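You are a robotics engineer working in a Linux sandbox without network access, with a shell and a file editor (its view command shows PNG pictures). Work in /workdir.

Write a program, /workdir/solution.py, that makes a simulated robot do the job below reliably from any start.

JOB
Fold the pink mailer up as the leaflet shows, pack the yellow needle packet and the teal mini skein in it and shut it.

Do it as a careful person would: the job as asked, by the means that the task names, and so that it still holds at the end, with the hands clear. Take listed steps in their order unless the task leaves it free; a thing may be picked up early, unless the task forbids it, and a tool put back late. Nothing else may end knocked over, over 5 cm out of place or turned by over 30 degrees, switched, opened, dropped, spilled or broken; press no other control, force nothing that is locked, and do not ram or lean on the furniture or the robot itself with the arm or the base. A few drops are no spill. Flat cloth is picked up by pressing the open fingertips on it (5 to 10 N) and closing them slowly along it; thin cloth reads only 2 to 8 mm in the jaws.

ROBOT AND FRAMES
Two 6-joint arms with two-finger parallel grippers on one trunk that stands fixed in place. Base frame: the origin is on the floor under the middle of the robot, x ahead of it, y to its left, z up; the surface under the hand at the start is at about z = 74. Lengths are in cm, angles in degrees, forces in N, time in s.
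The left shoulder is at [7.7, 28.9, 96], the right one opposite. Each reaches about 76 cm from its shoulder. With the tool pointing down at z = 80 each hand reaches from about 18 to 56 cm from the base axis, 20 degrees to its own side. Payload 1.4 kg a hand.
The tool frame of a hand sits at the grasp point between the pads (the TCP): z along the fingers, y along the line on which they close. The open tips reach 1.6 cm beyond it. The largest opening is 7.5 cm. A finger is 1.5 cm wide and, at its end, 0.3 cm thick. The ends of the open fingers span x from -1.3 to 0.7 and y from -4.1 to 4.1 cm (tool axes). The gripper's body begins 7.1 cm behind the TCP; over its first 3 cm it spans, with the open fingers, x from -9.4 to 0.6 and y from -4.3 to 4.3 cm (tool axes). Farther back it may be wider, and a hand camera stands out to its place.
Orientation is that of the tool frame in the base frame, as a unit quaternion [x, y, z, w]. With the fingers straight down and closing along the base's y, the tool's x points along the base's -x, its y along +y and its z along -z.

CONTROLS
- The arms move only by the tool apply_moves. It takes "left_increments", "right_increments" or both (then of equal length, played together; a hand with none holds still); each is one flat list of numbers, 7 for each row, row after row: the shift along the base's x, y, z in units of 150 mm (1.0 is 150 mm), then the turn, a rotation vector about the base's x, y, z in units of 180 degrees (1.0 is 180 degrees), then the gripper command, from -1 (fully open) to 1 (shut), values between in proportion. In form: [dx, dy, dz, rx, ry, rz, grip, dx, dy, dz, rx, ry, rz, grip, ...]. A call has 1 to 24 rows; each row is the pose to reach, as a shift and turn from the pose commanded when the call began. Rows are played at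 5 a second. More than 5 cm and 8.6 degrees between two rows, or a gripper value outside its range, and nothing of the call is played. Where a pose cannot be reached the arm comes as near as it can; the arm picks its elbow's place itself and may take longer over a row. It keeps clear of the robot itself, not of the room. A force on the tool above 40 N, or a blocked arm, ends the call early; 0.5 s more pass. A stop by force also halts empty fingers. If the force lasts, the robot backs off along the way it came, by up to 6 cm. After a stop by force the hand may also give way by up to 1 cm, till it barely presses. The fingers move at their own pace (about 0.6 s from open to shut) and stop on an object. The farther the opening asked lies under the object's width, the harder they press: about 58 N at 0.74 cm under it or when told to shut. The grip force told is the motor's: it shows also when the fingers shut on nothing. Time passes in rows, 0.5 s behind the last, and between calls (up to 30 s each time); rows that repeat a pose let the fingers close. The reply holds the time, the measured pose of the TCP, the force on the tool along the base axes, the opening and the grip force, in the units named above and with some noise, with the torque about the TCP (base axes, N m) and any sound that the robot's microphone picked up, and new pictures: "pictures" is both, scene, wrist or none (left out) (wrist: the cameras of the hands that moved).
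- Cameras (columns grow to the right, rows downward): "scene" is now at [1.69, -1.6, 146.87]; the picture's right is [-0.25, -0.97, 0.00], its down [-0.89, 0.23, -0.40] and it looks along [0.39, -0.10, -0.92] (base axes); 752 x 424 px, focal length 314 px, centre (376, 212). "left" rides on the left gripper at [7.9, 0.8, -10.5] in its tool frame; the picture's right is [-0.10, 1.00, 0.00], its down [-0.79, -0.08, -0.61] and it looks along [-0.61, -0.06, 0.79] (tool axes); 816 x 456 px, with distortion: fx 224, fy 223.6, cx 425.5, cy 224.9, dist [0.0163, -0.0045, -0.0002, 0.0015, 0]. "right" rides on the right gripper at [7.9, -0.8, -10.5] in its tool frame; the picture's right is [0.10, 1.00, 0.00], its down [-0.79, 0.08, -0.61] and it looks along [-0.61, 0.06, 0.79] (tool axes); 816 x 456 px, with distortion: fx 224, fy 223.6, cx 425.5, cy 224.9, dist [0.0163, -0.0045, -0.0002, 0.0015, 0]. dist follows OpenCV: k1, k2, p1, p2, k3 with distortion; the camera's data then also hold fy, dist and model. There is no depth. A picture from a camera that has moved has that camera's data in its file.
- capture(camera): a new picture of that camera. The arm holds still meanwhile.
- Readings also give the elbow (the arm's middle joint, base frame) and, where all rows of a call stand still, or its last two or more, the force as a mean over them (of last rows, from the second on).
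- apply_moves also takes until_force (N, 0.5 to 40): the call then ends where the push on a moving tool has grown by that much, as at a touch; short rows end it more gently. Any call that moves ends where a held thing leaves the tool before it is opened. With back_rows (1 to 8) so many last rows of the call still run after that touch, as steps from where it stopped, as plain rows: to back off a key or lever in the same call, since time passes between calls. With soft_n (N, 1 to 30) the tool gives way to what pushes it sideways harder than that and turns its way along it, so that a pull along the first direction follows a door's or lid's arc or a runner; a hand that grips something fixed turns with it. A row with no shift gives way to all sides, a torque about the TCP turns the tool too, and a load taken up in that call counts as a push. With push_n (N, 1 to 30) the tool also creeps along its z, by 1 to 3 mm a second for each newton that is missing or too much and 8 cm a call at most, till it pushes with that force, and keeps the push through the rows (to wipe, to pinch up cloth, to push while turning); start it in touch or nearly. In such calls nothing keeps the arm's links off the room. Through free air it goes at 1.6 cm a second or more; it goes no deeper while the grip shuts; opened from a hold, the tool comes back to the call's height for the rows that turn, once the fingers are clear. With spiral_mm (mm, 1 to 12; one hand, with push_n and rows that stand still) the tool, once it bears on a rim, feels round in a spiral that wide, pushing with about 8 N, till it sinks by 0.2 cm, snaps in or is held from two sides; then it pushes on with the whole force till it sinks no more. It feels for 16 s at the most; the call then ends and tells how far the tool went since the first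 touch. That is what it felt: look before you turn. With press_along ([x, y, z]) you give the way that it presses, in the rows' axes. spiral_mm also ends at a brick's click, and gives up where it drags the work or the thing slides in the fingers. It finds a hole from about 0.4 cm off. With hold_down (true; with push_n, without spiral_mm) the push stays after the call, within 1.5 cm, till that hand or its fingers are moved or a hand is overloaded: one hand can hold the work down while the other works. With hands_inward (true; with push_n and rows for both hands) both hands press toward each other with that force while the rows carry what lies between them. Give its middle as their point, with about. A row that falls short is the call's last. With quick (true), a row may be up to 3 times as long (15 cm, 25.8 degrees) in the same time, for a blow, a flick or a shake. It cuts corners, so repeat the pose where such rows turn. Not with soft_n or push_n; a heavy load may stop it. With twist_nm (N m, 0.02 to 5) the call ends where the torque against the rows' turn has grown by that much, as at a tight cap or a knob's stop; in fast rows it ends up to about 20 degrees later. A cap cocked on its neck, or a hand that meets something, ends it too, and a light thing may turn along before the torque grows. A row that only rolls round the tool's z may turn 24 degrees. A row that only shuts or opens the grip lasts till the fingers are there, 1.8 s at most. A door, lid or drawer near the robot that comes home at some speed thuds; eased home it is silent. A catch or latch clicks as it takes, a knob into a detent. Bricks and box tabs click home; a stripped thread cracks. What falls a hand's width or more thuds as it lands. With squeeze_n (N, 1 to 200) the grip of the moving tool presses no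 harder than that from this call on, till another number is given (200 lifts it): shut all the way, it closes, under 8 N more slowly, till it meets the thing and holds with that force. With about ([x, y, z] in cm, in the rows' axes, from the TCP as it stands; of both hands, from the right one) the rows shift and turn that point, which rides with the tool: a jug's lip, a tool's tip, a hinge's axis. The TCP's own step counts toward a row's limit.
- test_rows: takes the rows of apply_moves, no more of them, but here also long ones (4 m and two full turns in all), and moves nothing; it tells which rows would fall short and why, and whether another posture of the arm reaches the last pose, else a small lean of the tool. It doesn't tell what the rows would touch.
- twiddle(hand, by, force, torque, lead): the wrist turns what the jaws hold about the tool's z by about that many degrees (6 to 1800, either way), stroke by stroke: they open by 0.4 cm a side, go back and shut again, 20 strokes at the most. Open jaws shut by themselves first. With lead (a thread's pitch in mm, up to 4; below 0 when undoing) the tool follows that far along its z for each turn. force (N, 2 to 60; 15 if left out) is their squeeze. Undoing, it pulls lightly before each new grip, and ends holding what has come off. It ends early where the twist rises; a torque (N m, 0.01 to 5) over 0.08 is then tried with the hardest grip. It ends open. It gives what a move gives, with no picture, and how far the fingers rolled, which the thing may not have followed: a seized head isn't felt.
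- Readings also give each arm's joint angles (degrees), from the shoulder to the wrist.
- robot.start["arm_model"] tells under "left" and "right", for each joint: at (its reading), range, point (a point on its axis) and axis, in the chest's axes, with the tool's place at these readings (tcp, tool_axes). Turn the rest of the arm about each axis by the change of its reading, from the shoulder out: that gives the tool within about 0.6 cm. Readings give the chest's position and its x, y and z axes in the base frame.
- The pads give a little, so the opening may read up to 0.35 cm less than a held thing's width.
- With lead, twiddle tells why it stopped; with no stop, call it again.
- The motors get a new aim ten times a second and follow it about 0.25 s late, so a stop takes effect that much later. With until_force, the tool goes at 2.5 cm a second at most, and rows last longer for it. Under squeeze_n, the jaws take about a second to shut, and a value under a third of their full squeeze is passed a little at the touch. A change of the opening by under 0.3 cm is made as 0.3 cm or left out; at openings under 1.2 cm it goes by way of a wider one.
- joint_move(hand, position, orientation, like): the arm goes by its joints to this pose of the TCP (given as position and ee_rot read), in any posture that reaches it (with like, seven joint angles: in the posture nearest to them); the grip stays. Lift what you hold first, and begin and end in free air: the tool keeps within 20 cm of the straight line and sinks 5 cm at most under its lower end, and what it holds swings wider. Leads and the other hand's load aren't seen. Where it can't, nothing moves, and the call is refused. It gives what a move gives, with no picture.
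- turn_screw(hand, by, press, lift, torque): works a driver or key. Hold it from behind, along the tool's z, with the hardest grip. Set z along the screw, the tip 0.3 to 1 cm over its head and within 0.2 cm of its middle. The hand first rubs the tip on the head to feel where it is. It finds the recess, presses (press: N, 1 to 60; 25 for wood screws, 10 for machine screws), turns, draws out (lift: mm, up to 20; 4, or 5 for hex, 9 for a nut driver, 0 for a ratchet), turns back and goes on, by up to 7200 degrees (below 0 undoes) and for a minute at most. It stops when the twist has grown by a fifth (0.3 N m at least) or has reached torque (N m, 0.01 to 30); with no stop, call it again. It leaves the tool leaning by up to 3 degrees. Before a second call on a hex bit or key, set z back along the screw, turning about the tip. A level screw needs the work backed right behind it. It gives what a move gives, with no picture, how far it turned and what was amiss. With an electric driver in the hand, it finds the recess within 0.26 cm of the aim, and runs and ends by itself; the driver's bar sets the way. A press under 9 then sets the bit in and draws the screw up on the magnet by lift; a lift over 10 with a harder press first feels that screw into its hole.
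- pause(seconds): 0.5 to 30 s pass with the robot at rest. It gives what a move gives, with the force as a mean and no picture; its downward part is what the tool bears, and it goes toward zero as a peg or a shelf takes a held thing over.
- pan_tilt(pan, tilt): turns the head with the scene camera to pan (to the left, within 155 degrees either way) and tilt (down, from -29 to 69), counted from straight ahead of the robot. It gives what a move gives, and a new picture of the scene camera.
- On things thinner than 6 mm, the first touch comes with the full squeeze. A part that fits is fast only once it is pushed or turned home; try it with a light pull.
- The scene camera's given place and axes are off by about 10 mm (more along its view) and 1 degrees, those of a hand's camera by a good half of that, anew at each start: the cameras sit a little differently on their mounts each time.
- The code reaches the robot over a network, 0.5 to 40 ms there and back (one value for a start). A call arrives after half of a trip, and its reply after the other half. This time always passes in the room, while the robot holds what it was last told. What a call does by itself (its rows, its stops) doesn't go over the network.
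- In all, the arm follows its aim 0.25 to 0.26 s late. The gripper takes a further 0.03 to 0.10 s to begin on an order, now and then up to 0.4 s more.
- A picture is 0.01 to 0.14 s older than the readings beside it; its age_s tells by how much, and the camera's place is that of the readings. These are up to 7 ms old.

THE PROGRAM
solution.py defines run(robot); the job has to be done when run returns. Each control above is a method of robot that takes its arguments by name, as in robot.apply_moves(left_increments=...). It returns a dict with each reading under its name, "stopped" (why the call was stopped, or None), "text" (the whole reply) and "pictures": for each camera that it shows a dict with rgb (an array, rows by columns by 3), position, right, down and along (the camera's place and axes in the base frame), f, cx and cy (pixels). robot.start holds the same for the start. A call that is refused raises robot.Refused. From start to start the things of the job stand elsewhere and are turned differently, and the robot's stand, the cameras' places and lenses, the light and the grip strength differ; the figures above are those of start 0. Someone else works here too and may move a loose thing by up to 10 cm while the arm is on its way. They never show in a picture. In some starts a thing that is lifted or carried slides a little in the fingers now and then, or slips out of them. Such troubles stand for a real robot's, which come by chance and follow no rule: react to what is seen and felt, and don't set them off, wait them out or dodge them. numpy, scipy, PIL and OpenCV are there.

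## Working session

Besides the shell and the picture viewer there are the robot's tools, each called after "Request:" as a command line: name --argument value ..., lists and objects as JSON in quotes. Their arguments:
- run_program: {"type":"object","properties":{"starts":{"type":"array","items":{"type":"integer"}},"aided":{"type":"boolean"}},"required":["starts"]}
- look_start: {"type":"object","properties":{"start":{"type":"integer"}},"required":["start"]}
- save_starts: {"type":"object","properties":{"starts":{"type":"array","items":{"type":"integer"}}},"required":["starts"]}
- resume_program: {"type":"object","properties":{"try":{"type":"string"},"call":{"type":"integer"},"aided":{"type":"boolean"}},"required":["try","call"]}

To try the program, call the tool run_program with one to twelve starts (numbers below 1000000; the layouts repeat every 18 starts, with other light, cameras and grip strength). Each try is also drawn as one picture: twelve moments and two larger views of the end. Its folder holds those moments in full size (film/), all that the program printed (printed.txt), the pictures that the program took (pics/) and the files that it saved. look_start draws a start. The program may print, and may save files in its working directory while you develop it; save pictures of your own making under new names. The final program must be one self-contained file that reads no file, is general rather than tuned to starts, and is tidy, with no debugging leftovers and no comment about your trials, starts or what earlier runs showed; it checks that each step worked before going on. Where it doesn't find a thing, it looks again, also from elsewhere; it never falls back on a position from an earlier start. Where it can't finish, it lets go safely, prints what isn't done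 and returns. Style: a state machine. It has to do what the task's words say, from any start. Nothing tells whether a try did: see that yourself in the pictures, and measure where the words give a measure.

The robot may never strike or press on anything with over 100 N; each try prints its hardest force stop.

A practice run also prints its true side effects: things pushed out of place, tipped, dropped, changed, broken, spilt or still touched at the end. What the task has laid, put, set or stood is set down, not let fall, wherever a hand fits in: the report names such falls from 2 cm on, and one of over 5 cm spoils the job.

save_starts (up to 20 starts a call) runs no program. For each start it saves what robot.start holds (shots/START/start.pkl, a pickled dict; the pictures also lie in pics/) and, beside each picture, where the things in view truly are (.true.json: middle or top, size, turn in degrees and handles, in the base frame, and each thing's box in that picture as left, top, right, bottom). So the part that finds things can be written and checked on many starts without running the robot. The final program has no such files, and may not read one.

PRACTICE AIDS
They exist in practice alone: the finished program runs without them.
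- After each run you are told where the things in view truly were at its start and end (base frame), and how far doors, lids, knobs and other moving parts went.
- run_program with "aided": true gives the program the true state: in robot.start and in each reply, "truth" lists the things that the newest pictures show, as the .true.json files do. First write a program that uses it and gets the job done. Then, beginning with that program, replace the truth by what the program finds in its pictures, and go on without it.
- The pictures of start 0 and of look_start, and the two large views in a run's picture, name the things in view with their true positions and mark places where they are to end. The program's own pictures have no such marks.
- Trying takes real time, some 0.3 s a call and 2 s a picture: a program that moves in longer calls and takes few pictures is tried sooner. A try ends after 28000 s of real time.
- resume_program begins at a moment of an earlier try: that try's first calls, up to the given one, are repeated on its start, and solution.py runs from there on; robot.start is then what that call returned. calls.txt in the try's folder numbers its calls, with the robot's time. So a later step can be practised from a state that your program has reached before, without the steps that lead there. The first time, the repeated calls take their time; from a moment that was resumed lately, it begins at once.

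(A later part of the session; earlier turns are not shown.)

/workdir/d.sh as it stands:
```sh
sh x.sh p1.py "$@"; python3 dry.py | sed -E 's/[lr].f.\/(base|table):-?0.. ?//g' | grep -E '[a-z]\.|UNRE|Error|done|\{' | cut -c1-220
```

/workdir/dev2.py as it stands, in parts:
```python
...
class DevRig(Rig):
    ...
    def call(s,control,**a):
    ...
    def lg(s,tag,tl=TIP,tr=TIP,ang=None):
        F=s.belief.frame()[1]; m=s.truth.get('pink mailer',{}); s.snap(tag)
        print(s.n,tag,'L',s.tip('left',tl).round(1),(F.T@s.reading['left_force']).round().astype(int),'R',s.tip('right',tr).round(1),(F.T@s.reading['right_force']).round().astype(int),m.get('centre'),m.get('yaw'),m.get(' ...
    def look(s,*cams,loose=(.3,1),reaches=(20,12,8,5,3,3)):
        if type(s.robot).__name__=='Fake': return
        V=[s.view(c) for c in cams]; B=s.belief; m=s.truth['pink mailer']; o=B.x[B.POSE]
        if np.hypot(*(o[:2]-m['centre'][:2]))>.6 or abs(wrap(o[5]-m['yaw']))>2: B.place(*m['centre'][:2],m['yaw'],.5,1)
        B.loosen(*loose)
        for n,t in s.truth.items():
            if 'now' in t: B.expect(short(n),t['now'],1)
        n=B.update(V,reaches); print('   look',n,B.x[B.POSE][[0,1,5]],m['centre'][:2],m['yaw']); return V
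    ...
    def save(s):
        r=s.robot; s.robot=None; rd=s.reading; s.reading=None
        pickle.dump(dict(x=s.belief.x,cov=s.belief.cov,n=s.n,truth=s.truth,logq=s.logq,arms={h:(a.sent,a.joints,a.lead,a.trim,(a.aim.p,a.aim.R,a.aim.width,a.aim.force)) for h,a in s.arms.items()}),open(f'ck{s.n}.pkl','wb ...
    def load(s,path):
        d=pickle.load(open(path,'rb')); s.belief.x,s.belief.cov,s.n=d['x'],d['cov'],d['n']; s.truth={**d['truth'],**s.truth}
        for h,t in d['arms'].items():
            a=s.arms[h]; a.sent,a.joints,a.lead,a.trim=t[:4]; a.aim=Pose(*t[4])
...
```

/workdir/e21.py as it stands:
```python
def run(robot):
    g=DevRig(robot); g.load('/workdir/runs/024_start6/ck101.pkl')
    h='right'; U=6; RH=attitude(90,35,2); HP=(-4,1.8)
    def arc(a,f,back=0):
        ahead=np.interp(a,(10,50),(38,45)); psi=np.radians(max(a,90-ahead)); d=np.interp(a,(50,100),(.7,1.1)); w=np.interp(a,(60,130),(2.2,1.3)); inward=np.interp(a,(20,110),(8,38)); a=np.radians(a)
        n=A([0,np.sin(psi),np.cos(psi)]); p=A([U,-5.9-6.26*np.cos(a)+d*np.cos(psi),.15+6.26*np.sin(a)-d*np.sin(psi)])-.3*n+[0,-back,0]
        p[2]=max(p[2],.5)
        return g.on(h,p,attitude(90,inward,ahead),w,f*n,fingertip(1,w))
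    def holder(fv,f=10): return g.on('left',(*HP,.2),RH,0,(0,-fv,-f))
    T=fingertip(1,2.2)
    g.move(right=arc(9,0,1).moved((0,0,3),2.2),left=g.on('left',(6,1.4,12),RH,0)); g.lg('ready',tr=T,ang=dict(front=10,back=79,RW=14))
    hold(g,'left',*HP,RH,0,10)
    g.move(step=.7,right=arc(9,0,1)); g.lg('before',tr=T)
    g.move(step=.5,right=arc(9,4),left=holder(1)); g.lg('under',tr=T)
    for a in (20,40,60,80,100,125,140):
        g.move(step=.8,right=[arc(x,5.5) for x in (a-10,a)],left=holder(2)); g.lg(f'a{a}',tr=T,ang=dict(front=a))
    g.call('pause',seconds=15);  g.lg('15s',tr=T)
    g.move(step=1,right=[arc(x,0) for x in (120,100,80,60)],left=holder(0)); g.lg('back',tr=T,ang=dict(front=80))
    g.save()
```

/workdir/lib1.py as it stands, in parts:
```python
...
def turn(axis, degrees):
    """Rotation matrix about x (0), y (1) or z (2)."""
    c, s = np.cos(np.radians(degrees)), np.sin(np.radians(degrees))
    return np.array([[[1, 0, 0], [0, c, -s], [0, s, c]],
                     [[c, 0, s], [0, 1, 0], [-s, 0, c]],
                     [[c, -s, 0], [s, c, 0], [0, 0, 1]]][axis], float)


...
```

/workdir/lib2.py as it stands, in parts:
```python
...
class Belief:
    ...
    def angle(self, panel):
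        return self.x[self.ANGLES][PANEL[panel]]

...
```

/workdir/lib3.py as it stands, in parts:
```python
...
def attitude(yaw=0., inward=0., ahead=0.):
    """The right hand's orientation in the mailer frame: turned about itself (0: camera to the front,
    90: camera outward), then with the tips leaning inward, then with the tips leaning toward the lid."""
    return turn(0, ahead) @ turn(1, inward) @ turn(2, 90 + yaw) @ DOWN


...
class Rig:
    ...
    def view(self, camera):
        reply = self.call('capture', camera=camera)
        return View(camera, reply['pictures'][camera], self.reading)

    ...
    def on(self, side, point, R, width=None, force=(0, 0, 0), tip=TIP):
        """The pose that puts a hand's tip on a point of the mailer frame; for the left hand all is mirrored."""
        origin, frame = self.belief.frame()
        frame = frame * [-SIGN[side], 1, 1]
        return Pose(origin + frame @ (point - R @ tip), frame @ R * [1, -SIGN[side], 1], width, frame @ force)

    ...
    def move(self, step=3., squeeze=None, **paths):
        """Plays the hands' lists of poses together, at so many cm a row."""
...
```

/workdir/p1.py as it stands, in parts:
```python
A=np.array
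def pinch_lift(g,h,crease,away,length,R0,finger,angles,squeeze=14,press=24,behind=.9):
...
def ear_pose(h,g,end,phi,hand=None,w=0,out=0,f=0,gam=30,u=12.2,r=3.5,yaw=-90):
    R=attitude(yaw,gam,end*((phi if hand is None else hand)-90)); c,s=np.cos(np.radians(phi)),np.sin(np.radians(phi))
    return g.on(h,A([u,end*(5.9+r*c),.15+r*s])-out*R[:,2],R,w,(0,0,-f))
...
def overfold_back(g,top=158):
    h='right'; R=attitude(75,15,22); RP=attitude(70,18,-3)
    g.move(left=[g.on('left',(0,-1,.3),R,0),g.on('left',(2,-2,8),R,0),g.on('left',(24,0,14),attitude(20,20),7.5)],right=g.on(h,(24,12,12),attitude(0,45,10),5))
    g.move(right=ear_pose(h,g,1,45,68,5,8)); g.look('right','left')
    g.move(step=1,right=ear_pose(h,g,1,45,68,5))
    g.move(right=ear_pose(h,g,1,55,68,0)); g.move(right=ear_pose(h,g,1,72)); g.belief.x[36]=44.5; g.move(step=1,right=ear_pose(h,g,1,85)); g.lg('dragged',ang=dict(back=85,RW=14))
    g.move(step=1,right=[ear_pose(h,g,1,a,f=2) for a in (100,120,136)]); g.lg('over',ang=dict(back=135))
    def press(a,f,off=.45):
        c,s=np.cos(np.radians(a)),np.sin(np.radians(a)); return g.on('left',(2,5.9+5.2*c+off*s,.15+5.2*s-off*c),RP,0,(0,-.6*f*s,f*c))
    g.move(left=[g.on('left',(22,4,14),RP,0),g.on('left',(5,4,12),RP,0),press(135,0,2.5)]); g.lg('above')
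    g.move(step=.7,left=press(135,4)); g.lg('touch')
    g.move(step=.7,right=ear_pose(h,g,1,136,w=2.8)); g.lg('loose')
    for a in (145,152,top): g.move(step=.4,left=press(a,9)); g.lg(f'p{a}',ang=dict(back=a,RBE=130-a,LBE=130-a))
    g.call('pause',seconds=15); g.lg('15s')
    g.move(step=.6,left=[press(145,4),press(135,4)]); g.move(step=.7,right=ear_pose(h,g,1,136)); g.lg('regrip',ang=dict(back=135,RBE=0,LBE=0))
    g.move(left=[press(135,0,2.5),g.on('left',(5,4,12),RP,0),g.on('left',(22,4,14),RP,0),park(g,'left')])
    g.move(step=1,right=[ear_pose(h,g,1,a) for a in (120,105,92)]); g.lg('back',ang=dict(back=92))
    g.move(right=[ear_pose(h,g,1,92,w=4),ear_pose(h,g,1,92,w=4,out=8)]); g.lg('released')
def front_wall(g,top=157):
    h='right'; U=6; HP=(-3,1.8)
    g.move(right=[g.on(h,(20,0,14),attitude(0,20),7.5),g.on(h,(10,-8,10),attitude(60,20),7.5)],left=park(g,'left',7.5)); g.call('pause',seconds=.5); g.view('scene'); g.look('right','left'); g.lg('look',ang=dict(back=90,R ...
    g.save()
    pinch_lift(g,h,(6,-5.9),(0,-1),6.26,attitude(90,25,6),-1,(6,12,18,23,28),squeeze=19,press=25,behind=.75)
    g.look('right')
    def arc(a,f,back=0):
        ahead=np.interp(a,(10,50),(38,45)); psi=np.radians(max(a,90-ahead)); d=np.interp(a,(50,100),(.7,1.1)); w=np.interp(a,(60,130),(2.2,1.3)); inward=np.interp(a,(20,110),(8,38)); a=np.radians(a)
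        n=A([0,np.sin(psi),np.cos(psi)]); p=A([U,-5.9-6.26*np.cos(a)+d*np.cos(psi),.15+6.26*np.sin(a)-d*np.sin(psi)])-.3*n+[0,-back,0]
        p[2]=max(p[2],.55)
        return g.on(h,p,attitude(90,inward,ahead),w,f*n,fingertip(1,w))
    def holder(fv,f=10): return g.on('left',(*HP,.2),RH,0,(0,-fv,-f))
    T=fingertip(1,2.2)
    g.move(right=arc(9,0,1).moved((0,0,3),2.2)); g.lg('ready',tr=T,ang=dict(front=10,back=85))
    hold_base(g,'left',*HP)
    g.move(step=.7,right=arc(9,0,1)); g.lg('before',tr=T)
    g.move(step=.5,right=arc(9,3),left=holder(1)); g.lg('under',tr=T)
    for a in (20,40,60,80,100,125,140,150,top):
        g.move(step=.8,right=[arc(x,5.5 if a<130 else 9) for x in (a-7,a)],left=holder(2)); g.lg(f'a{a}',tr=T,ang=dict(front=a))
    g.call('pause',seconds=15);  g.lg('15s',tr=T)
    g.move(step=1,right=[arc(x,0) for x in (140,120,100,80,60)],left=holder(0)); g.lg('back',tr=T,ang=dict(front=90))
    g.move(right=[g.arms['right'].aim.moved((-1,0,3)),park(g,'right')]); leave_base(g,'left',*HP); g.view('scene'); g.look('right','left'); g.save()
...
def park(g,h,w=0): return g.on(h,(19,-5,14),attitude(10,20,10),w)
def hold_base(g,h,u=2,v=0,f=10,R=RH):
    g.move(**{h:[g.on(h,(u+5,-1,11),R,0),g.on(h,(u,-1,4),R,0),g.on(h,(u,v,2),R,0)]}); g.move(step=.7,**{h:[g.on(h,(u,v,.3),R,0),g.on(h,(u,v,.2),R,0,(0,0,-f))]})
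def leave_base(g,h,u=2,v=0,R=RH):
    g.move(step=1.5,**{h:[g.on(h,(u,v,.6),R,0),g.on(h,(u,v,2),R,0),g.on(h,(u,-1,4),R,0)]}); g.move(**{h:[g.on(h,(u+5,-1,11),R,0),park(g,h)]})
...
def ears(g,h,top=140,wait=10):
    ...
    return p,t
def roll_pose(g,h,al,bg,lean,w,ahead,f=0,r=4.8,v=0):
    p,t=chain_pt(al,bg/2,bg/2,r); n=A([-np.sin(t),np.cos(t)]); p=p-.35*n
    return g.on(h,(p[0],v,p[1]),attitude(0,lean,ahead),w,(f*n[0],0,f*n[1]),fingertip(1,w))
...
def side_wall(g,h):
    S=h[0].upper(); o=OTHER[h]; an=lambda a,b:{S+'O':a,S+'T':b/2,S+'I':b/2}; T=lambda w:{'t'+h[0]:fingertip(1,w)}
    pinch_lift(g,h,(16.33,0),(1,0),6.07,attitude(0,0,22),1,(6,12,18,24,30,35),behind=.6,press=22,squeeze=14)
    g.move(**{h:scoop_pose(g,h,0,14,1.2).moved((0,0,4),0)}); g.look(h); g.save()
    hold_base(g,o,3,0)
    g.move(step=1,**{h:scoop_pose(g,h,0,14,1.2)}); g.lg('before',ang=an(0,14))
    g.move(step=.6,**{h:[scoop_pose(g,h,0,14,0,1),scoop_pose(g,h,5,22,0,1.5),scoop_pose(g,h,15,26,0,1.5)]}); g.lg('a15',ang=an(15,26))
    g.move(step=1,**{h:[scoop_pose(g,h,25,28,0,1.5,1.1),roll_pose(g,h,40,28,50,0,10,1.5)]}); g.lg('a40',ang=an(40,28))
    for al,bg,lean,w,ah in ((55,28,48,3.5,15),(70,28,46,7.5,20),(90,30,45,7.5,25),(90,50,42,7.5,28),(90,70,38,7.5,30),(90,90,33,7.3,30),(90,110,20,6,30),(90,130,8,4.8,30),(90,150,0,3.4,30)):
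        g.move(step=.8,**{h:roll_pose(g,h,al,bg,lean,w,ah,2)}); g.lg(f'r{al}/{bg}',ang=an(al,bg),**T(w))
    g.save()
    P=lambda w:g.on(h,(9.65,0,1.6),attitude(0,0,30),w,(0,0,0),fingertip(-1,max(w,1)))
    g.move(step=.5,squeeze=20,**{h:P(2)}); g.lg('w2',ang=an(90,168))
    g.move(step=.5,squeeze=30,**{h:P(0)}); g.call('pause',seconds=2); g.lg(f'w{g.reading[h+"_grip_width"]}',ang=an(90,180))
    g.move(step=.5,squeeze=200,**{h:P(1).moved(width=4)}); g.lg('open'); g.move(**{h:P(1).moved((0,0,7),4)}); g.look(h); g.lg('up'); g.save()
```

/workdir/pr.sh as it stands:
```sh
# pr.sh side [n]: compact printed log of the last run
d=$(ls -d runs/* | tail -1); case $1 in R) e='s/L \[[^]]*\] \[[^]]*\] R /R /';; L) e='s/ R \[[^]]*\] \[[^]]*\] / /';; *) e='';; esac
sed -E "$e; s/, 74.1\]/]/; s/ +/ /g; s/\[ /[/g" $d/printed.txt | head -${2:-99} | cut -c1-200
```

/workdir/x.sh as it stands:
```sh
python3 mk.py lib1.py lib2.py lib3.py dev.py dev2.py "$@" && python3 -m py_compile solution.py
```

```bash
cd /workdir
python3 - <<'EOF'
s=open('p1.py').read()
a=s.index("    g.move(step=1,right=[ear_pose(h,g,1,a,f=2) for a in (100,120,136)])"); b=s.index('def front_wall')
s=s[:a]+'''    g.move(step=1,right=[ear_pose(h,g,1,a,f=2) for a in (100,120,135,143)]); g.lg('over',ang=dict(back=142))
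    g.call('pause',seconds=15)
    g.move(step=1,right=[ear_pose(h,g,1,a) for a in (120,100,82)]); g.lg('back',ang=dict(back=82))
    g.move(right=[ear_pose(h,g,1,82,w=4),ear_pose(h,g,1,82,w=4,out=8)])
'''+s[b:]
s=s.replace("def front_wall(g,top=157):\n    h='right'; U=6; HP=(-3,1.8)\n","def front_lift(g):\n    h='right'\n").replace("    g.look('right')\n    def arc","    g.look('right')\ndef front_wall(g,top=157):\n    h='right'; U=6; HP=(-3,2)\n    def arc").replace("ang=dict(front=10,back=85)","ang=dict(front=10,back=79,RW=14)")
open('p1.py','w').write(s)
EOF
cat > e24.py <<'EOF'
def run(robot):
    g=DevRig(robot); g.load('/workdir/runs/024_start6/ck101.pkl')
    front_wall(g)
    g.lg=lambda tag,*a,lg=g.lg,**k: lg(tag,*a,**k) if tag in ('e147','back','parked') or type(robot).__name__=='Fake' else None
    hold_base(g,'left'); ears(g,'right',147,12)
    g.move(right=park(g,'right')); leave_base(g,'left'); g.view('scene'); g.look('right','left')
    hold_base(g,'right'); ears(g,'left',147,12)
    g.move(left=park(g,'left')); leave_base(g,'right'); g.view('scene'); g.look('right','left'); g.lg('parked'); g.save()
EOF
sh d.sh e24.py | grep -vE '^[0-9]+ (e|a)[0-9]+ [lr].f.\/[A-Za-z]+:-?0.. ([lr].f.\/[A-Za-z]+:-?0..)? *$'
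```

```text
1 before r.swaym/platform:1.9
2 under r.f+/front:-0.0 r.swaym/platform:2.3
3 a20 r.f+/front:0.0 r.swaym/platform:2.6
4 a40 r.f+/front:0.0
5 a60 r.f+/front:-0.0
6 a80 r.f+/front:-0.1
7 a100 r.f+/front:-0.1 l.body/r.f-:2.9
8 a125 r.f+/front:-0.1 r.f-/front:0.2 l.body/r.f-:2.0
9 a140 r.f+/front:-0.1 r.f-/front:0.2 l.body/r.f-:1.7
10 a150 r.f+/front:-0.1 r.f-/front:0.3 l.f-/r.f-:1.4
11 a157 r.f+/front:-0.1 r.f-/front:0.4 l.f-/r.f-:1.4
12 15s r.f+/front:-0.1 r.f-/front:0.4 l.f-/r.f-:1.4
15 behind r.f-/RBE:0.5
18 e147 r.f+/RBE:0.1 r.f-/RBE:0.2 r.body/RW:0.2 l.body/r.cam:2.7
29 behind l.f+/LBE:0.5 
32 e147 l.f+/LBE:0.3 l.f-/LBE:0.1 l.cam/r.body:3.2
dry done {}grep: warning: stray \ before /
grep: warning: stray \ before /
```

Request:
resume_program --try "024_start6" --call 101 --aided true

```text
start 6: the program ran to its end; ended at 341 s after 70 calls; force stops 2, the hardest at 42 N; side effects: none; picture: runs/031_start6/film.png
truly, at the start (base frame, cm): pink mailer middle [42.3, -0.2, 74.1], turned -72.0 degrees; yellow needle packet middle [32.3, -41.0, 74.8], turned -42.0 degrees; pink mailer inside top [42.7, -0.1, 74.3], turned -72.0 degrees; teal mini skein middle [47.6, 26.1, 75.7], turned -33.0 degrees; pink mailer left front ear middle [30.3, 8.1, 74.1], turned to -0.0 degrees (shut 90.0, open 0.0); pink mailer right front ear middle [37.4, -14.0, 74.1], turned to -0.0 degrees (shut 90.0, open 0.0); pink mailer left outer wall middle [38.5, 11.7, 74.1], turned to -0.0 degrees (shut 90.0, open 0.0); pink mailer left wall top middle [37.4, 15.0, 74.1], turned to 0.0 degrees (shut 90.0, open 0.0); pink mailer left inner wall middle [36.4, 18.3, 74.1], turned to 0.0 degrees (shut 90.0, open 0.0); pink mailer front wall middle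 [33.8, -3.0, 74.1], turned to 0.0 degrees (shut 90.0, open 0.0); pink mailer right outer wall middle [46.2, -12.1, 74.1], turned to -0.0 degrees (shut 90.0, open 0.0); pink mailer right wall top middle [47.3, -15.4, 74.1], turned to 0.0 degrees (shut 90.0, open 0.0); pink mailer right inner wall middle [48.3, -18.7, 74.1], turned to 0.0 degrees (shut 90.0, open 0.0); pink mailer left back ear middle [47.3, 13.6, 74.1], turned to 0.0 degrees (shut 90.0, open 0.0); pink mailer back wall middle [51.0, 2.6, 74.1], turned to -0.0 degrees (shut 90.0, open 0.0); pink mailer right back ear middle [54.4, -8.5, 74.1], turned to 0.0 degrees (shut 90.0, open 0.0)
truly, at the end (base frame, cm): pink mailer middle [47.6, 6.1, 74.1], turned -71.0 degrees; yellow needle packet middle [32.3, -41.0, 74.8], turned -42.0 degrees; pink mailer inside top [47.9, 6.2, 74.3], turned -71.0 degrees; teal mini skein middle [48.8, 30.0, 75.7], turned -19.0 degrees; pink mailer right front ear middle [43.2, -6.7, 76.9], turned to -48.7 degrees (shut 90.0, open 0.0); pink mailer right lid wing middle [57.9, -1.4, 86.2], turned to 13.3 degrees (shut 90.0, open 0.0); pink mailer right inner wall middle [53.9, -12.3, 74.2], turned to 0.0 degrees (shut 90.0, open 0.0); pink mailer right wall top middle [52.7, -9.0, 74.2], turned to 0.4 degrees (shut 90.0, open 0.0); pink mailer left inner wall middle [41.2, 24.5, 74.2], turned to 0.1 degrees (shut 90.0, open 0.0); pink mailer left front ear middle [41.2, 13.1, 77.5], turned to 96.1 degrees (shut 90.0, open 0.0); pink mailer left wall top middle [42.4, 21.2, 74.2], turned to -0.1 degrees (shut 90.0, open 0.0); pink mailer left lid wing middle [51.6, 18.6, 86.1], turned to 0.0 degrees (shut 90.0, open 0.0); pink mailer right outer wall middle [51.6, -5.7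, 74.2], turned to 0.1 degrees (shut 90.0, open 0.0); pink mailer right back ear middle [54.1, -1.3, 77.5], turned to 87.2 degrees (shut 90.0, open 0.0); pink mailer left outer wall middle [43.5, 17.9, 74.2], turned to 0.0 degrees (shut 90.0, open 0.0); pink mailer left back ear middle [49.8, 19.1, 77.1], turned to 1.0 degrees (shut 90.0, open 0.0)
truly, parts that move: pink mailer left front ear turns from 90 (shut) to 0 (open) degrees: -0 at the start, -61.7 to 160.8 on the way, 96.1 at the end; pink mailer right front ear turns from 90 (shut) to 0 (open) degrees: -0 at the start, -97.9 to 1.3 on the way, -48.7 at the end; pink mailer left outer wall turns from 90 (shut) to 0 (open) degrees: -0 at the start, -0 to 0.3 on the way, 0 at the end; pink mailer left wall top turns from 90 (shut) to 0 (open) degrees: 0 at the start, -0.1 to 0.3 on the way, -0.1 at the end; pink mailer left inner wall turns from 90 (shut) to 0 (open) degrees: 0 at the start, 0 to 0.1 on the way, 0.1 at the end; pink mailer front wall turns from 90 (shut) to 0 (open) degrees: 0 at the start, 0 to 155.9 on the way, 82.7 at the end; pink mailer right outer wall turns from 90 (shut) to 0 (open) degrees: -0 at the start, -0 to 0.8 on the way, 0.1 at the end; pink mailer right wall top turns from 90 (shut) to 0 (open) degrees: 0 at the start, 0 to 1.1 on the way, 0.4 at the end
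7 front=141 LBE=-1 LFE=-10 RFE=-10 RW=14 RT=1
   STOP 114 stopped in row 2 (left hand): the force on the tool passed its limit at 40 N (the readings are from after the stop); the commanded pose is now the mea
114 a150 L [3.3 2.  0.6] [-2  1  3] R [ 6.  -1.7  3.3] [ 0 -2  3] [44.5, 0.0, 74.1] -88.0 0 back=76 front=143 LBE=-1 LFE=-21 RFE=-21 RW=14 RO=1
115 a157 L [3.  1.7 0.1] [-3  1 19] R [ 6.1 -1.3  2.5] [  7 -14  21] [44.5, 0.0, 74.1] -88.0 0 back=76 front=150 LBE=-1 LFE=-35 RFE=-35 RW=14 RO=1
116 15s L [3.  1.7 0.1] [-3  1 20] R [ 6.1 -1.1  2.2] [ 0 -2  9] [44.5, -0.1, 74.1] -88.0 0 back=76 front=156 LBE=-1 LFE=-62 RFE=-62 RW=14 RO=1
117 back L [3.  1.8 0.2] [-3 -1 21] R [ 5.8 -9.1  4.5] [ 1 -1  1] [44.5, -0.1, 74.1] -88.0 0 back=76 front=93 LBE=-1 LFE=-34 RFE=-34 RW=14 RO=1
   look 426 [ 44.48  -0.01 -87.83] [44.5, 0.0] -88.0
saved 123
130 e147 L [-2.3 -0.9  0.2] [-5 -2 25] R [5.7 3.9 2.7] [ 1 -2  1] [44.5, 0.0, 74.1] -88.0 0 back=73 front=93 LBE=-1 LFE=-34 RBE=146 RFE=-34 RW=13
132 back L [-2.2 -0.8  0.2] [-7 -2 25] R [12.2  3.3  2.2] [ 0 -1  1] [44.5, -0.1, 74.1] -88.0 0 back=73 front=93 LBE=-1 LFE=-34 RBE=88 RFE=-34 RW=13
   STOP 135 stopped in row 4 (right hand): the force on the tool passed its limit at 42 N (the readings are from after the stop); the commanded pose is now the me
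138 e147 L [-2.5  0.7  0.6] [-2  1  4] R [ 5.  -4.4  3.9] [ 7  0 13] [48.4, 7.0, 74.2] -67.0 0 back=72 front=83 LBE=-1 LFE=-34 RBE=87 RFE=-98 RW=13
140 back L [-2.2  0.4  0.6] [-1  0  3] R [12.2 -3.7  2.1] [ 0  1 -1] [48.1, 6.7, 74.1] -68.0 0 back=72 front=84 LBE=-1 LFE=-34 RBE=87 RFE=-52 RW=13
   look 394 [ 47.32   6.43 -70.18] [47.3, 6.4] -70.0
154 e147 L [-5.4  3.6  2.6] [-1 -1  0] R [ 2.3 -0.6  0.2] [ 5 -1 20] [47.5, 6.0, 74.1] -71.0 0 back=81 front=83 LBE=1 LFE=-34 lid=-1 RBE=87 RFE=-49 RW=13
156 back L [-12.1   3.    2.2] [-1 -2  1] R [ 2.3 -0.6  0.2] [ 4 -2 21] [47.5, 6.1, 74.1] -71.0 0 back=81 front=83 LBE=1 LFE=-34 lid=-1 RBE=87 RFE=-49 RW=13
162 e147 L [-5.7 -4.3  2.1] [-2  1  0] R [ 2.3 -0.6  0.2] [ 4 -2 19] [47.6, 6.1, 74.1] -71.0 0 back=81 front=84 LBE=1 LFE=159 lid=-1 RBE=87 RFE=-49 RW=13
164 back L [-12.2  -4.    2.1] [ 1  1 -1] R [ 2.3 -0.6  0.2] [ 4 -1 21] [47.6, 6.1, 74.1] -71.0 0 back=81 front=83 LBE=1 LFE=96 lid=-1 RBE=87 RFE=-49 RW=13
   look 379 [ 47.61   6.03 -70.98] [47.6, 6.1] -71.0
171 parked L [-19.5  -6.   13.8] [ 0  0 -1] R [18.9 -5.  13.7] [ 0 -1 -1] [47.6, 6.1, 74.1] -71.0 0 back=81 front=83 LBE=1 LFE=96 lid=-1 RBE=87 RFE=-49 RW=13
saved 171
```

```bash
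cd /workdir; sh pr.sh B 14
```

```text
102 ready L [-17.9 -3.5 11.9] [0 -1 0] R [6.1 -13.5 3.1] [0 0 1] [43.8, 0.2] -90.0 0 back=79 front=9 LBE=-1 lid=1 RFE=1 RW=14 RT=1
105 before L [2.9 1.5 0.3] [-4 -1 19] R [6.2 -13.2 0.4] [-1 0 0] [43.8, 0.2] -90.0 0 back=77 front=9 LBE=-1 RFE=1 RW=14 RT=1
106 under L [2.9 1.5 0.3] [-4 -2 19] R [5.7 -11.6 0.9] [1 -2 1] [43.8, 0.1] -90.0 0 back=77 front=10 LBE=-1 RFE=1 RW=14 RT=1
107 a20 L [2.9 1.4 0.3] [-5 -1 19] R [5.7 -11.2 2. ] [-2 -2 -3] [43.8, 0.1] -90.0 0 back=77 front=20 LBE=-1 RFE=1 RW=14 RT=1
108 a40 L [3. 1.5 0.3] [-4 0 17] R [6.2 -10.3 3.6] [-2 -3 -4] [43.9, 0.0] -89.0 0 back=77 front=35 LBE=-1 RFE=1 RW=14 RT=1
109 a60 L [3.1 1.6 0.3] [-3 0 17] R [6.4 -8.8 4.8] [0 -3 -3] [44.0, -0.1] -89.0 0 back=77 front=52 LBE=-1 RFE=1 RW=14 RT=1
110 a80 L [3.1 1.6 0.3] [-4 0 17] R [6.5 -6.9 5.4] [0 -4 -1] [44.0, -0.1] -89.0 0 back=77 front=76 LBE=-1 RFE=1 RW=14 RT=1
111 a100 L [3.1 1.6 0.3] [-4 0 17] R [6.4 -5.2 5.2] [1 -4 3] [44.0, -0.1] -89.0 0 back=77 front=98 LBE=-1 RFE=1 RW=14 RT=1
112 a125 L [3.1 1.6 0.3] [-2 0 17] R [6.3 -3.2 4.3] [2 -3 3] [44.0, -0.1] -89.0 0 back=77 front=125 LBE=-1 RFE=1 RW=14 RT=1
113 a140 L [3.1 1.6 0.3] [-3 0 17] R [6.3 -2.2 3.3] [5 -11 13] [44.0, -0.2] -89.0 0 back=77 front=141 LBE=-1 LFE=-10 RFE=-10 RW=14 RT=1
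 STOP 114 stopped in row 2 (left hand): the force on the tool passed its limit at 40 N (the readings are from after the stop); the commanded pose is now the mea
114 a150 L [3.3 2. 0.6] [-2 1 3] R [6. -1.7 3.3] [0 -2 3] [44.5, 0.0] -88.0 0 back=76 front=143 LBE=-1 LFE=-21 RFE=-21 RW=14 RO=1
115 a157 L [3. 1.7 0.1] [-3 1 19] R [6.1 -1.3 2.5] [7 -14 21] [44.5, 0.0] -88.0 0 back=76 front=150 LBE=-1 LFE=-35 RFE=-35 RW=14 RO=1
116 15s L [3. 1.7 0.1] [-3 1 20] R [6.1 -1.1 2.2] [0 -2 9] [44.5, -0.1] -88.0 0 back=76 front=156 LBE=-1 LFE=-62 RFE=-62 RW=14 RO=1
```

```bash
cd /workdir
python3 - <<'EOF'
s=open('p1.py').read()
s=s.replace("def front_wall(g,top=157)","def front_wall(g,top=140)").replace("(20,40,60,80,100,125,140,150,top)","(20,40,60,80,100,125,top)").replace("5.5 if a<130 else 9","5.5")
s=s.replace("""    hold_base(g,o,3,0)
    g.move(step=1,**{h:scoop""","""    g.move(step=1,**{h:scoop""")
s+='''
def ear_grip(g,h,phi,ear,w,out=0,f=0,r=3.8,s=3.2):
    T=turn(0,phi-90); R=T@turn(2,90-ear)@attitude(0,0,42); e=np.radians(ear)
    return g.on(h,A([0,5.9,.15])+T@[9+r*np.cos(e),-r*np.sin(e),s]-out*R[:,2],R,w,(0,0,-f))
def upright(g,h):
    phi,ear=g.belief.angle('back'),g.belief.angle(h+' back ear')
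    g.move(**{h:ear_grip(g,h,phi,ear,3.5,7)}); g.lg('above ear'); g.move(step=1.2,**{h:ear_grip(g,h,phi,ear,3.5)}); g.lg('at ear')
    g.move(squeeze=200,**{h:ear_grip(g,h,phi,ear,0)})
    g.move(step=.5,**{h:[ear_grip(g,h,(phi+90)/2,ear,0,f=2),ear_grip(g,h,90,ear,0,f=5)]}); g.lg('upright',ang=dict(back=90))
def nudge_front(g,h):
    R=attitude(60,10,28); g.move(**{h:[g.on(h,(8,-10,9),R,0),g.on(h,(2,-9.5,4.5),R,0)]}); g.lg('before nudge')
    g.move(step=.7,**{h:g.on(h,(2,-6.2,4.5),R,0)}); g.lg('nudged',ang=dict(front=90)); g.move(step=1.5,**{h:[g.on(h,(2,-9,4.5),R,0),g.on(h,(10,-10,9),R,0),park(g,h,7.5)]}); g.lg('left')
'''
open('p1.py','w').write(s)
EOF
cat > e23.py <<'EOF'
def run(robot):
    g=DevRig(robot); g.load('/workdir/runs/028_start6/ck169.pkl'); g.lg('start',ang=dict(front=75,back=73,RW=14,RBE=83,RFE=84,LBE=83,LFE=84))
    upright(g,'left'); nudge_front(g,'right'); g.look('right')
    side_wall(g,'right')
EOF
sh d.sh e23.py | grep -vE 'RI:'
```

```text
3 upright l.f+/LFE:0.5 l.f+/LBE:-0.2 l.f-/LFE:0.5 l.f-/LBE:-0.1
4 before nudge l.f+/LFE:0.5 l.f+/LBE:-0.2 l.f-/LFE:0.5 l.f-/LBE:-0.1
5 nudged l.f+/LFE:0.4 l.f+/LBE:-0.2 l.f-/LFE:0.4 l.f-/LBE:-0.1 r.f+/front:-0.0 r.f-/front:-0.4 l.body/r.f+:2.0
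6 left l.f+/LFE:0.4 l.f+/LBE:-0.2 l.f-/LFE:0.4 l.f-/LBE:-0.1
7 over l.f+/LFE:0.4 l.f+/LBE:-0.2 l.f-/LFE:0.4 l.f-/LBE:-0.1 r.f+/RW:0.5
15 open l.f+/LFE:0.4 l.f+/LBE:-0.2 l.f-/LFE:0.4 l.f-/LBE:-0.1 r.f+/lid:-0.1 r.f+/RW:-0.6 r.body/lid:0.5 r.body/RW:-0.9
16 before l.f+/LFE:0.4 l.f+/LBE:-0.2 l.f-/LFE:0.4 l.f-/LBE:-0.1
30 open l.f+/LFE:0.4 l.f+/LBE:-0.2 l.f-/LFE:0.4 l.f-/LBE:-0.1 r.f-/RW:-0.1 r.body/RW:0.1
31 up l.f+/LFE:0.4 l.f+/LBE:-0.2 l.f-/LFE:0.4 l.f-/LBE:-0.1
dry done {}
```

```bash
cd /workdir; python3 - <<'EOF'
s=open('p1.py').read()
s=s.replace("pinch_lift(g,h,(16.33,0),(1,0),6.07,attitude(0,0,22)","pinch_lift(g,h,(16.33,-2),(1,0),6.07,attitude(0,0,28)").replace("R=attitude(60,10,28)","R=attitude(80,15,30)").replace("g.on(h,(2,-6.2,4.5),R,0)","g.on(h,(3,-6.3,4.5),R,0)")
s=s.replace("def roll_pose(g,h,al,bg,lean,w,ahead,f=0,r=4.8,v=0)","def roll_pose(g,h,al,bg,lean,w,ahead,f=0,r=4.8,v=-1)").replace("(9.65,0,1.6),attitude(0,0,30)","(9.65,-1,1.6),attitude(0,0,32)")
open('p1.py','w').write(s)
EOF
sh d.sh e23.py | sed 's/l.f.\/L[FB]E:-\?0.. //g' | grep -E 'RW|lid|front|body|done'
```

```text
4 before nudge l.motor/r.body:3.3
5 nudged r.f+/front:0.2 r.f-/front:-0.0 l.body/r.body:3.4
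22 r90/50 r.f+/RI:-0.0 r.f-/RW:0.3
23 r90/70 r.f+/RI:-0.0 r.f-/RW:-0.1 r.body/RW:0.2
24 r90/90 r.f+/RI:-0.0 r.f-/RBE:0.3 r.f-/RW:-0.2 r.body/RW:-0.8
25 r90/110 r.f+/RI:-0.0 r.f-/RFE:0.1 r.f-/RBE:0.1 r.f-/RO:0.3 r.f-/RW:-0.7 r.body/RW:-0.3
26 r90/130 r.f+/RI:-0.1 r.f-/RFE:-0.0 r.f-/RBE:0.1 r.f-/RO:0.2 r.f-/RT:0.4 r.f-/RW:0.4
dry done {}
```

Request:
resume_program --try "028_start6" --call 169 --aided true

```text
start 6: the program ran to its end; ended at 387 s after 39 calls; force stops 0; side effects: kit box left back ear is still touched; picture: runs/032_start6/film.png
truly, at the start (base frame, cm): pink mailer middle [42.3, -0.2, 74.1], turned -72.0 degrees; yellow needle packet middle [32.3, -41.0, 74.8], turned -42.0 degrees; pink mailer inside top [42.7, -0.1, 74.3], turned -72.0 degrees; teal mini skein middle [47.6, 26.1, 75.7], turned -33.0 degrees; pink mailer left front ear middle [30.3, 8.1, 74.1], turned to -0.0 degrees (shut 90.0, open 0.0); pink mailer right front ear middle [37.4, -14.0, 74.1], turned to -0.0 degrees (shut 90.0, open 0.0); pink mailer left outer wall middle [38.5, 11.7, 74.1], turned to -0.0 degrees (shut 90.0, open 0.0); pink mailer left wall top middle [37.4, 15.0, 74.1], turned to 0.0 degrees (shut 90.0, open 0.0); pink mailer left inner wall middle [36.4, 18.3, 74.1], turned to 0.0 degrees (shut 90.0, open 0.0); pink mailer front wall middle [33.8, -3.0, 74.1], turned to 0.0 degrees (shut 90.0, open 0.0); pink mailer right outer wall middle [46.2, -12.1, 74.1], turned to -0.0 degrees (shut 90.0, open 0.0); pink mailer right wall top middle [47.3, -15.4, 74.1], turned to 0.0 degrees (shut 90.0, open 0.0); pink mailer right inner wall middle [48.3, -18.7, 74.1], turned to 0.0 degrees (shut 90.0, open 0.0); pink mailer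 left back ear middle [47.3, 13.6, 74.1], turned to 0.0 degrees (shut 90.0, open 0.0); pink mailer back wall middle [51.0, 2.6, 74.1], turned to -0.0 degrees (shut 90.0, open 0.0); pink mailer right back ear middle [54.4, -8.5, 74.1], turned to 0.0 degrees (shut 90.0, open 0.0)
truly, at the end (base frame, cm): pink mailer middle [44.9, 0.7, 74.2], turned -85.0 degrees; yellow needle packet middle [32.3, -41.0, 74.8], turned -42.0 degrees; pink mailer inside top [45.3, 0.8, 74.3], turned -85.0 degrees; teal mini skein middle [43.1, 25.1, 75.8], turned -50.0 degrees; pink mailer left back ear middle [47.4, 10.3, 77.2], turned to 82.7 degrees (shut 90.0, open 0.0); pink mailer left front ear middle [40.6, 9.6, 77.5], turned to 84.8 degrees (shut 90.0, open 0.0); pink mailer left outer wall middle [43.9, 13.2, 74.2], turned to -0.4 degrees (shut 90.0, open 0.0); pink mailer right front ear middle [42.1, -8.8, 77.4], turned to 84.4 degrees (shut 90.0, open 0.0); pink mailer left wall top middle [43.6, 16.7, 74.2], turned to 0.0 degrees (shut 90.0, open 0.0); pink mailer right lid wing middle [50.3, -9.2, 86.2], turned to 23.0 degrees (shut 90.0, open 0.0); pink mailer left lid wing middle [49.5, 11.7, 86.3], turned to 0.0 degrees (shut 90.0, open 0.0); pink mailer right back ear middle [48.9, -8.3, 77.1], turned to 82.4 degrees (shut 90.0, open 0.0); pink mailer left inner wall middle [43.4, 20.1, 74.2], turned to -0.0 degrees (shut 90.0, open 0.0); pink mailer right outer wall middle [45.9, -11.7, 74.2], turned to 0.3 degrees (shut 90.0, open 0.0); pink mailer back wall middle [50.7, 1.2, 77.3], turned to 91.4 degrees (shut 90.0, open 0.0); pink mailer front wall middle [38.8, 0.2, 77.3], turned to 84.4 degrees (shut 90.0, open 0.0)
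truly, parts that move: pink mailer left front ear turns from 90 (shut) to 0 (open) degrees: -0 at the start, -0 to 85 on the way, 84.8 at the end; pink mailer right front ear turns from 90 (shut) to 0 (open) degrees: -0 at the start, -0 to 84.5 on the way, 84.4 at the end; pink mailer left outer wall turns from 90 (shut) to 0 (open) degrees: -0 at the start, -0.4 to 0.1 on the way, -0.4 at the end; pink mailer left wall top turns from 90 (shut) to 0 (open) degrees: 0 at the start, 0 to 0 on the way, 0 at the end; pink mailer left inner wall turns from 90 (shut) to 0 (open) degrees: 0 at the start, 0 to 0 on the way, -0 at the end; pink mailer front wall turns from 90 (shut) to 0 (open) degrees: 0 at the start, 0 to 85.6 on the way, 84.4 at the end; pink mailer right outer wall turns from 90 (shut) to 0 (open) degrees: -0 at the start, -0.2 to 0.4 on the way, 0.3 at the end; pink mailer right wall top turns from 90 (shut) to 0 (open) degrees: 0 at the start, -1.6 to 6.9 on the way, -0.9 at the end
=13 RT=-1
193 a40 L [-9.6  2.4  3.3] [-1  0  3] R [16.5 -1.1  9.2] [0 3 0] [44.2, 0.3, 74.1] -89.0 0 back=91 front=85 LBE=84 LFE=85 lid=-1 RBE=82 RFE=84 RI=9 RW=13 RT=-1
194 r55/28 L [-9.6  2.4  3.3] [-1  0  3] R [13.7 -1.4 11. ] [ 0  2 -1] [44.2, 0.3, 74.1] -89.0 0 back=91 front=85 LBE=84 LFE=85 lid=-1 RBE=82 RFE=84 RI=9 RW=13 RT=-1
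195 r70/28 L [-9.6  2.4  3.3] [-1  1  2] R [10.9 -1.5 11.6] [0 2 0] [44.2, 0.3, 74.1] -89.0 0 back=91 front=85 LBE=84 LFE=85 lid=-1 RBE=82 RFE=84 RI=9 RW=13 RT=-1
196 r90/30 L [-9.6  2.4  3.3] [ 0 -1  3] R [ 6.8 -1.4 11.5] [1 2 0] [44.2, 0.3, 74.1] -89.0 0 back=91 front=85 LBE=84 LFE=85 lid=-1 RBE=82 RFE=84 RI=9 RW=13 RT=-1
197 r90/50 L [-9.6  2.4  3.3] [ 1 -1  3] R [ 5.6 -1.5 10.3] [ 0  1 -1] [44.2, 0.3, 74.1] -89.0 0 back=91 front=85 LBE=84 LFE=85 lid=-1 RBE=82 RFE=84 RI=9 RW=13 RT=-1
198 r90/70 L [-9.6  2.4  3.3] [0 0 3] R [ 4.7 -1.5  8.5] [0 1 1] [44.2, 0.3, 74.1] -89.0 0 back=91 front=85 LBE=84 LFE=85 lid=-1 RBE=82 RFE=84 RI=9 RW=13 RT=-1
199 r90/90 L [-9.6  2.4  3.3] [0 0 4] R [ 4.2 -1.6  6.8] [0 0 1] [44.2, 0.3, 74.1] -89.0 0 back=91 front=84 LBE=84 LFE=85 lid=-1 RBE=82 RFE=84 RI=9 RW=13 RT=-1
200 r90/110 L [-9.6  2.4  3.3] [ 0 -1  3] R [ 4.5 -1.4  5.1] [ 0 -1 -1] [44.1, 0.4, 74.1] -89.0 0 back=91 front=84 LBE=84 LFE=85 lid=-1 RBE=82 RFE=84 RI=9 RW=19 RT=-1
201 r90/130 L [-9.8  2.5  3.3] [-1  1  3] R [ 5.9 -1.3  3.4] [ 4 -1  0] [44.3, 0.7, 74.2] -88.0 0 back=91 front=84 LBE=85 LFE=85 lid=-1 RBE=82 RFE=84 RI=9 RW=33 RT=-1
   STOP 202 stopped in row 2 (right hand): the held thing left the tool; the commanded pose is now the measured one
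202 r90/150 L [-10.1   2.6   3.3] [-1  0  1] R [ 7.5 -1.1  2.6] [ 1 -1  1] [44.7, 0.7, 74.2] -86.0 0 back=91 front=84 LBE=83 LFE=85 lid=-1 RBE=82 RFE=84 RI=9 RW=51 RT=-1
saved 202
203 w2 L [-10.1   2.7   3.3] [-2  1  0] R [ 9.4 -0.3  2. ] [ 4 -3  8] [44.9, 0.8, 74.2] -85.0 0 back=91 front=84 LBE=83 LFE=85 lid=-1 RBE=82 RFE=84 RI=9 RW=45 RT=-1
205 w3.29 L [-10.1   2.7   3.4] [-1 -1  3] R [ 9.6 -0.1  2.1] [ 1 -3  6] [44.9, 0.8, 74.2] -85.0 0 back=91 front=84 LBE=83 LFE=85 lid=-1 RBE=82 RFE=84 RI=9 RW=43 RT=-1
206 open L [-10.1   2.7   3.4] [-1  0  1] R [ 8.8 -0.7  1.9] [0 0 1] [44.9, 0.8, 74.2] -85.0 0 back=91 front=84 LBE=83 LFE=85 lid=-1 RBE=82 RFE=84 RI=9 RW=43 RT=-1
   look 131 [ 44.81   0.7  -85.19] [44.9, 0.7] -85.0
208 up L [-9.3  2.1  3.4] [ 0 -1  0] R [ 9.4 -1.9  8.8] [ 0 -1 -2] [44.9, 0.7, 74.2] -85.0 0 back=91 front=84 LBE=83 LFE=85 lid=-1 RBE=82 RFE=84 RI=9 RW=23 RT=-1
saved 208
```

```bash
cd /workdir; sh pr.sh B 27
```

```text
169 start L [-19.1 -5.3 13.8] [0 1 0] R [18.9 -5.2 14. ] [0 1 0] [44.1, 0.0] -88.0 0 back=73 front=75 LBE=83 LFE=85 lid=-1 RBE=83 RFE=84 RW=13 RT=1
170 above ear L [-9.6 0.3 10.7] [-1 -2 0] R [18.9 -5.2 14. ] [-1 2 0] [44.1, 0.0] -88.0 0 back=73 front=75 LBE=83 LFE=85 lid=-1 RBE=83 RFE=84 RW=13 RT=1
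171 at ear L [-9.4 3.1 4.3] [-1 -2 0] R [18.9 -5.3 14. ] [0 2 0] [44.1, 0.0] -88.0 0 back=73 front=75 LBE=83 LFE=85 lid=-1 RBE=83 RFE=84 RW=13 RT=1
173 upright L [-9.4 2. 3.3] [0 -2 6] R [18.9 -5.3 14. ] [-1 1 -1] [44.1, -0.1] -88.0 0 back=91 front=75 LBE=83 LFE=85 lid=-1 RBE=83 RFE=84 RW=13 RT=1
174 before nudge L [-9.4 2. 3.3] [1 1 2] R [1.9 -9.7 4.4] [2 -1 1] [44.1, -0.1] -88.0 0 back=91 front=75 LBE=83 LFE=85 lid=-1 RBE=82 RFE=84 RW=13 RT=1
175 nudged L [-9.4 2. 3.3] [2 0 3] R [2.9 -6.4 4.4] [0 -1 0] [44.2, -0.1] -88.0 0 back=91 front=86 LBE=83 LFE=85 lid=-1 RBE=82 RFE=84 RW=13 RT=1
176 left L [-9.4 2. 3.3] [0 1 2] R [19. -4.8 14. ] [0 -2 0] [44.2, -0.1] -88.0 0 back=91 front=85 LBE=83 LFE=85 lid=-1 RBE=82 RFE=84 RW=13 RT=1
 look 183 [44.11 -0.09 -87.87] [44.2, -0.1] -88.0
178 over L [-9.4 2. 3.3] [1 0 4] R [19.6 -3. 2.7] [-1 0 1] [44.2, -0.1] -88.0 0 back=91 front=85 LBE=83 LFE=85 lid=-1 RBE=82 RFE=84 RW=13 RT=1
180 pinched L [-9.4 2. 3.3] [1 -1 5] R [19.6 -3. -0.4] [6 -3 28] [44.1, -0.3, 74.2] -87.0 0 back=91 front=85 LBE=82 LFE=85 lid=-1 RBE=82 RFE=84 RW=13
181 th6 w6.67 L [-9.4 2. 3.3] [0 0 5] R [19.5 -2.9 0. ] [5 -2 26] [44.1, -0.3, 74.2] -87.0 0 back=91 front=85 LBE=82 LFE=85 lid=-1 RBE=82 RFE=84 RI=5 RW=13 RT=1
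182 th12 w6.67 L [-9.4 2. 3.3] [2 -1 4] R [19.4 -2.8 0.4] [5 -2 26] [44.1, -0.3, 74.2] -87.0 0 back=91 front=85 LBE=82 LFE=85 lid=-1 RBE=82 RFE=84 RI=9 RW=13 RT=3
183 th18 w6.63 L [-9.4 2. 3.3] [1 -1 3] R [19.3 -2.7 0.8] [4 -2 27] [44.1, -0.3, 74.2] -87.0 0 back=91 front=85 LBE=82 LFE=85 lid=-1 RBE=82 RFE=84 RI=12 RW=13 RT=5
184 th24 w6.63 L [-9.4 2. 3.3] [1 -1 3] R [19.1 -2.6 1.2] [4 -2 27] [44.1, -0.3, 74.2] -87.0 0 back=91 front=85 LBE=82 LFE=85 lid=-1 RBE=82 RFE=84 RI=16 RW=13 RT=7
185 th30 w6.60 L [-9.4 2. 3.3] [0 -1 3] R [18.9 -2.5 1.5] [2 -2 28] [44.1, -0.3, 74.2] -87.0 0 back=91 front=85 LBE=82 LFE=85 lid=-1 RBE=82 RFE=84 RI=23 RW=13 RT=7
186 th35 w6.57 L [-9.4 2. 3.3] [1 0 4] R [18.8 -2.4 1.8] [1 -3 27] [44.1, -0.3, 74.2] -87.0 0 back=91 front=85 LBE=82 LFE=85 lid=-1 RBE=82 RFE=84 RI=28 RW=13 RT=6
188 open L [-9.5 2. 3.3] [0 0 4] R [18.6 -1.5 6.1] [0 1 0] [44.2, 0.0] -88.0 0 back=91 front=85 LBE=83 LFE=85 lid=-1 RBE=82 RFE=84 RI=8 RW=13 RT=-1
 look 209 [43.84 -0.1 -87.34] [44.2, 0.0] -88.0
saved 190
191 before L [-9.5 2.4 3.3] [0 -1 4] R [23.3 0. 0.6] [-1 -2 1] [44.2, 0.0] -88.0 0 back=91 front=85 LBE=83 LFE=85 lid=-1 RBE=82 RFE=84 RI=8 RW=13 RT=-1
192 a15 L [-9.6 2.4 3.3] [0 0 3] R [20.1 -0.4 5.2] [2 2 0] [44.2, 0.3] -89.0 0 back=91 front=85 LBE=84 LFE=85 lid=-1 RBE=82 RFE=84 RI=9 RW=13 RT=-1
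193 a40 L [-9.6 2.4 3.3] [-1 0 3] R [16.5 -1.1 9.2] [0 3 0] [44.2, 0.3] -89.0 0 back=91 front=85 LBE=84 LFE=85 lid=-1 RBE=82 RFE=84 RI=9 RW=13 RT=-1
194 r55/28 L [-9.6 2.4 3.3] [-1 0 3] R [13.7 -1.4 11. ] [0 2 -1] [44.2, 0.3] -89.0 0 back=91 front=85 LBE=84 LFE=85 lid=-1 RBE=82 RFE=84 RI=9 RW=13 RT=-1
195 r70/28 L [-9.6 2.4 3.3] [-1 1 2] R [10.9 -1.5 11.6] [0 2 0] [44.2, 0.3] -89.0 0 back=91 front=85 LBE=84 LFE=85 lid=-1 RBE=82 RFE=84 RI=9 RW=13 RT=-1
196 r90/30 L [-9.6 2.4 3.3] [0 -1 3] R [6.8 -1.4 11.5] [1 2 0] [44.2, 0.3] -89.0 0 back=91 front=85 LBE=84 LFE=85 lid=-1 RBE=82 RFE=84 RI=9 RW=13 RT=-1
197 r90/50 L [-9.6 2.4 3.3] [1 -1 3] R [5.6 -1.5 10.3] [0 1 -1] [44.2, 0.3] -89.0 0 back=91 front=85 LBE=84 LFE=85 lid=-1 RBE=82 RFE=84 RI=9 RW=13 RT=-1
198 r90/70 L [-9.6 2.4 3.3] [0 0 3] R [4.7 -1.5 8.5] [0 1 1] [44.2, 0.3] -89.0 0 back=91 front=85 LBE=84 LFE=85 lid=-1 RBE=82 RFE=84 RI=9 RW=13 RT=-1
```

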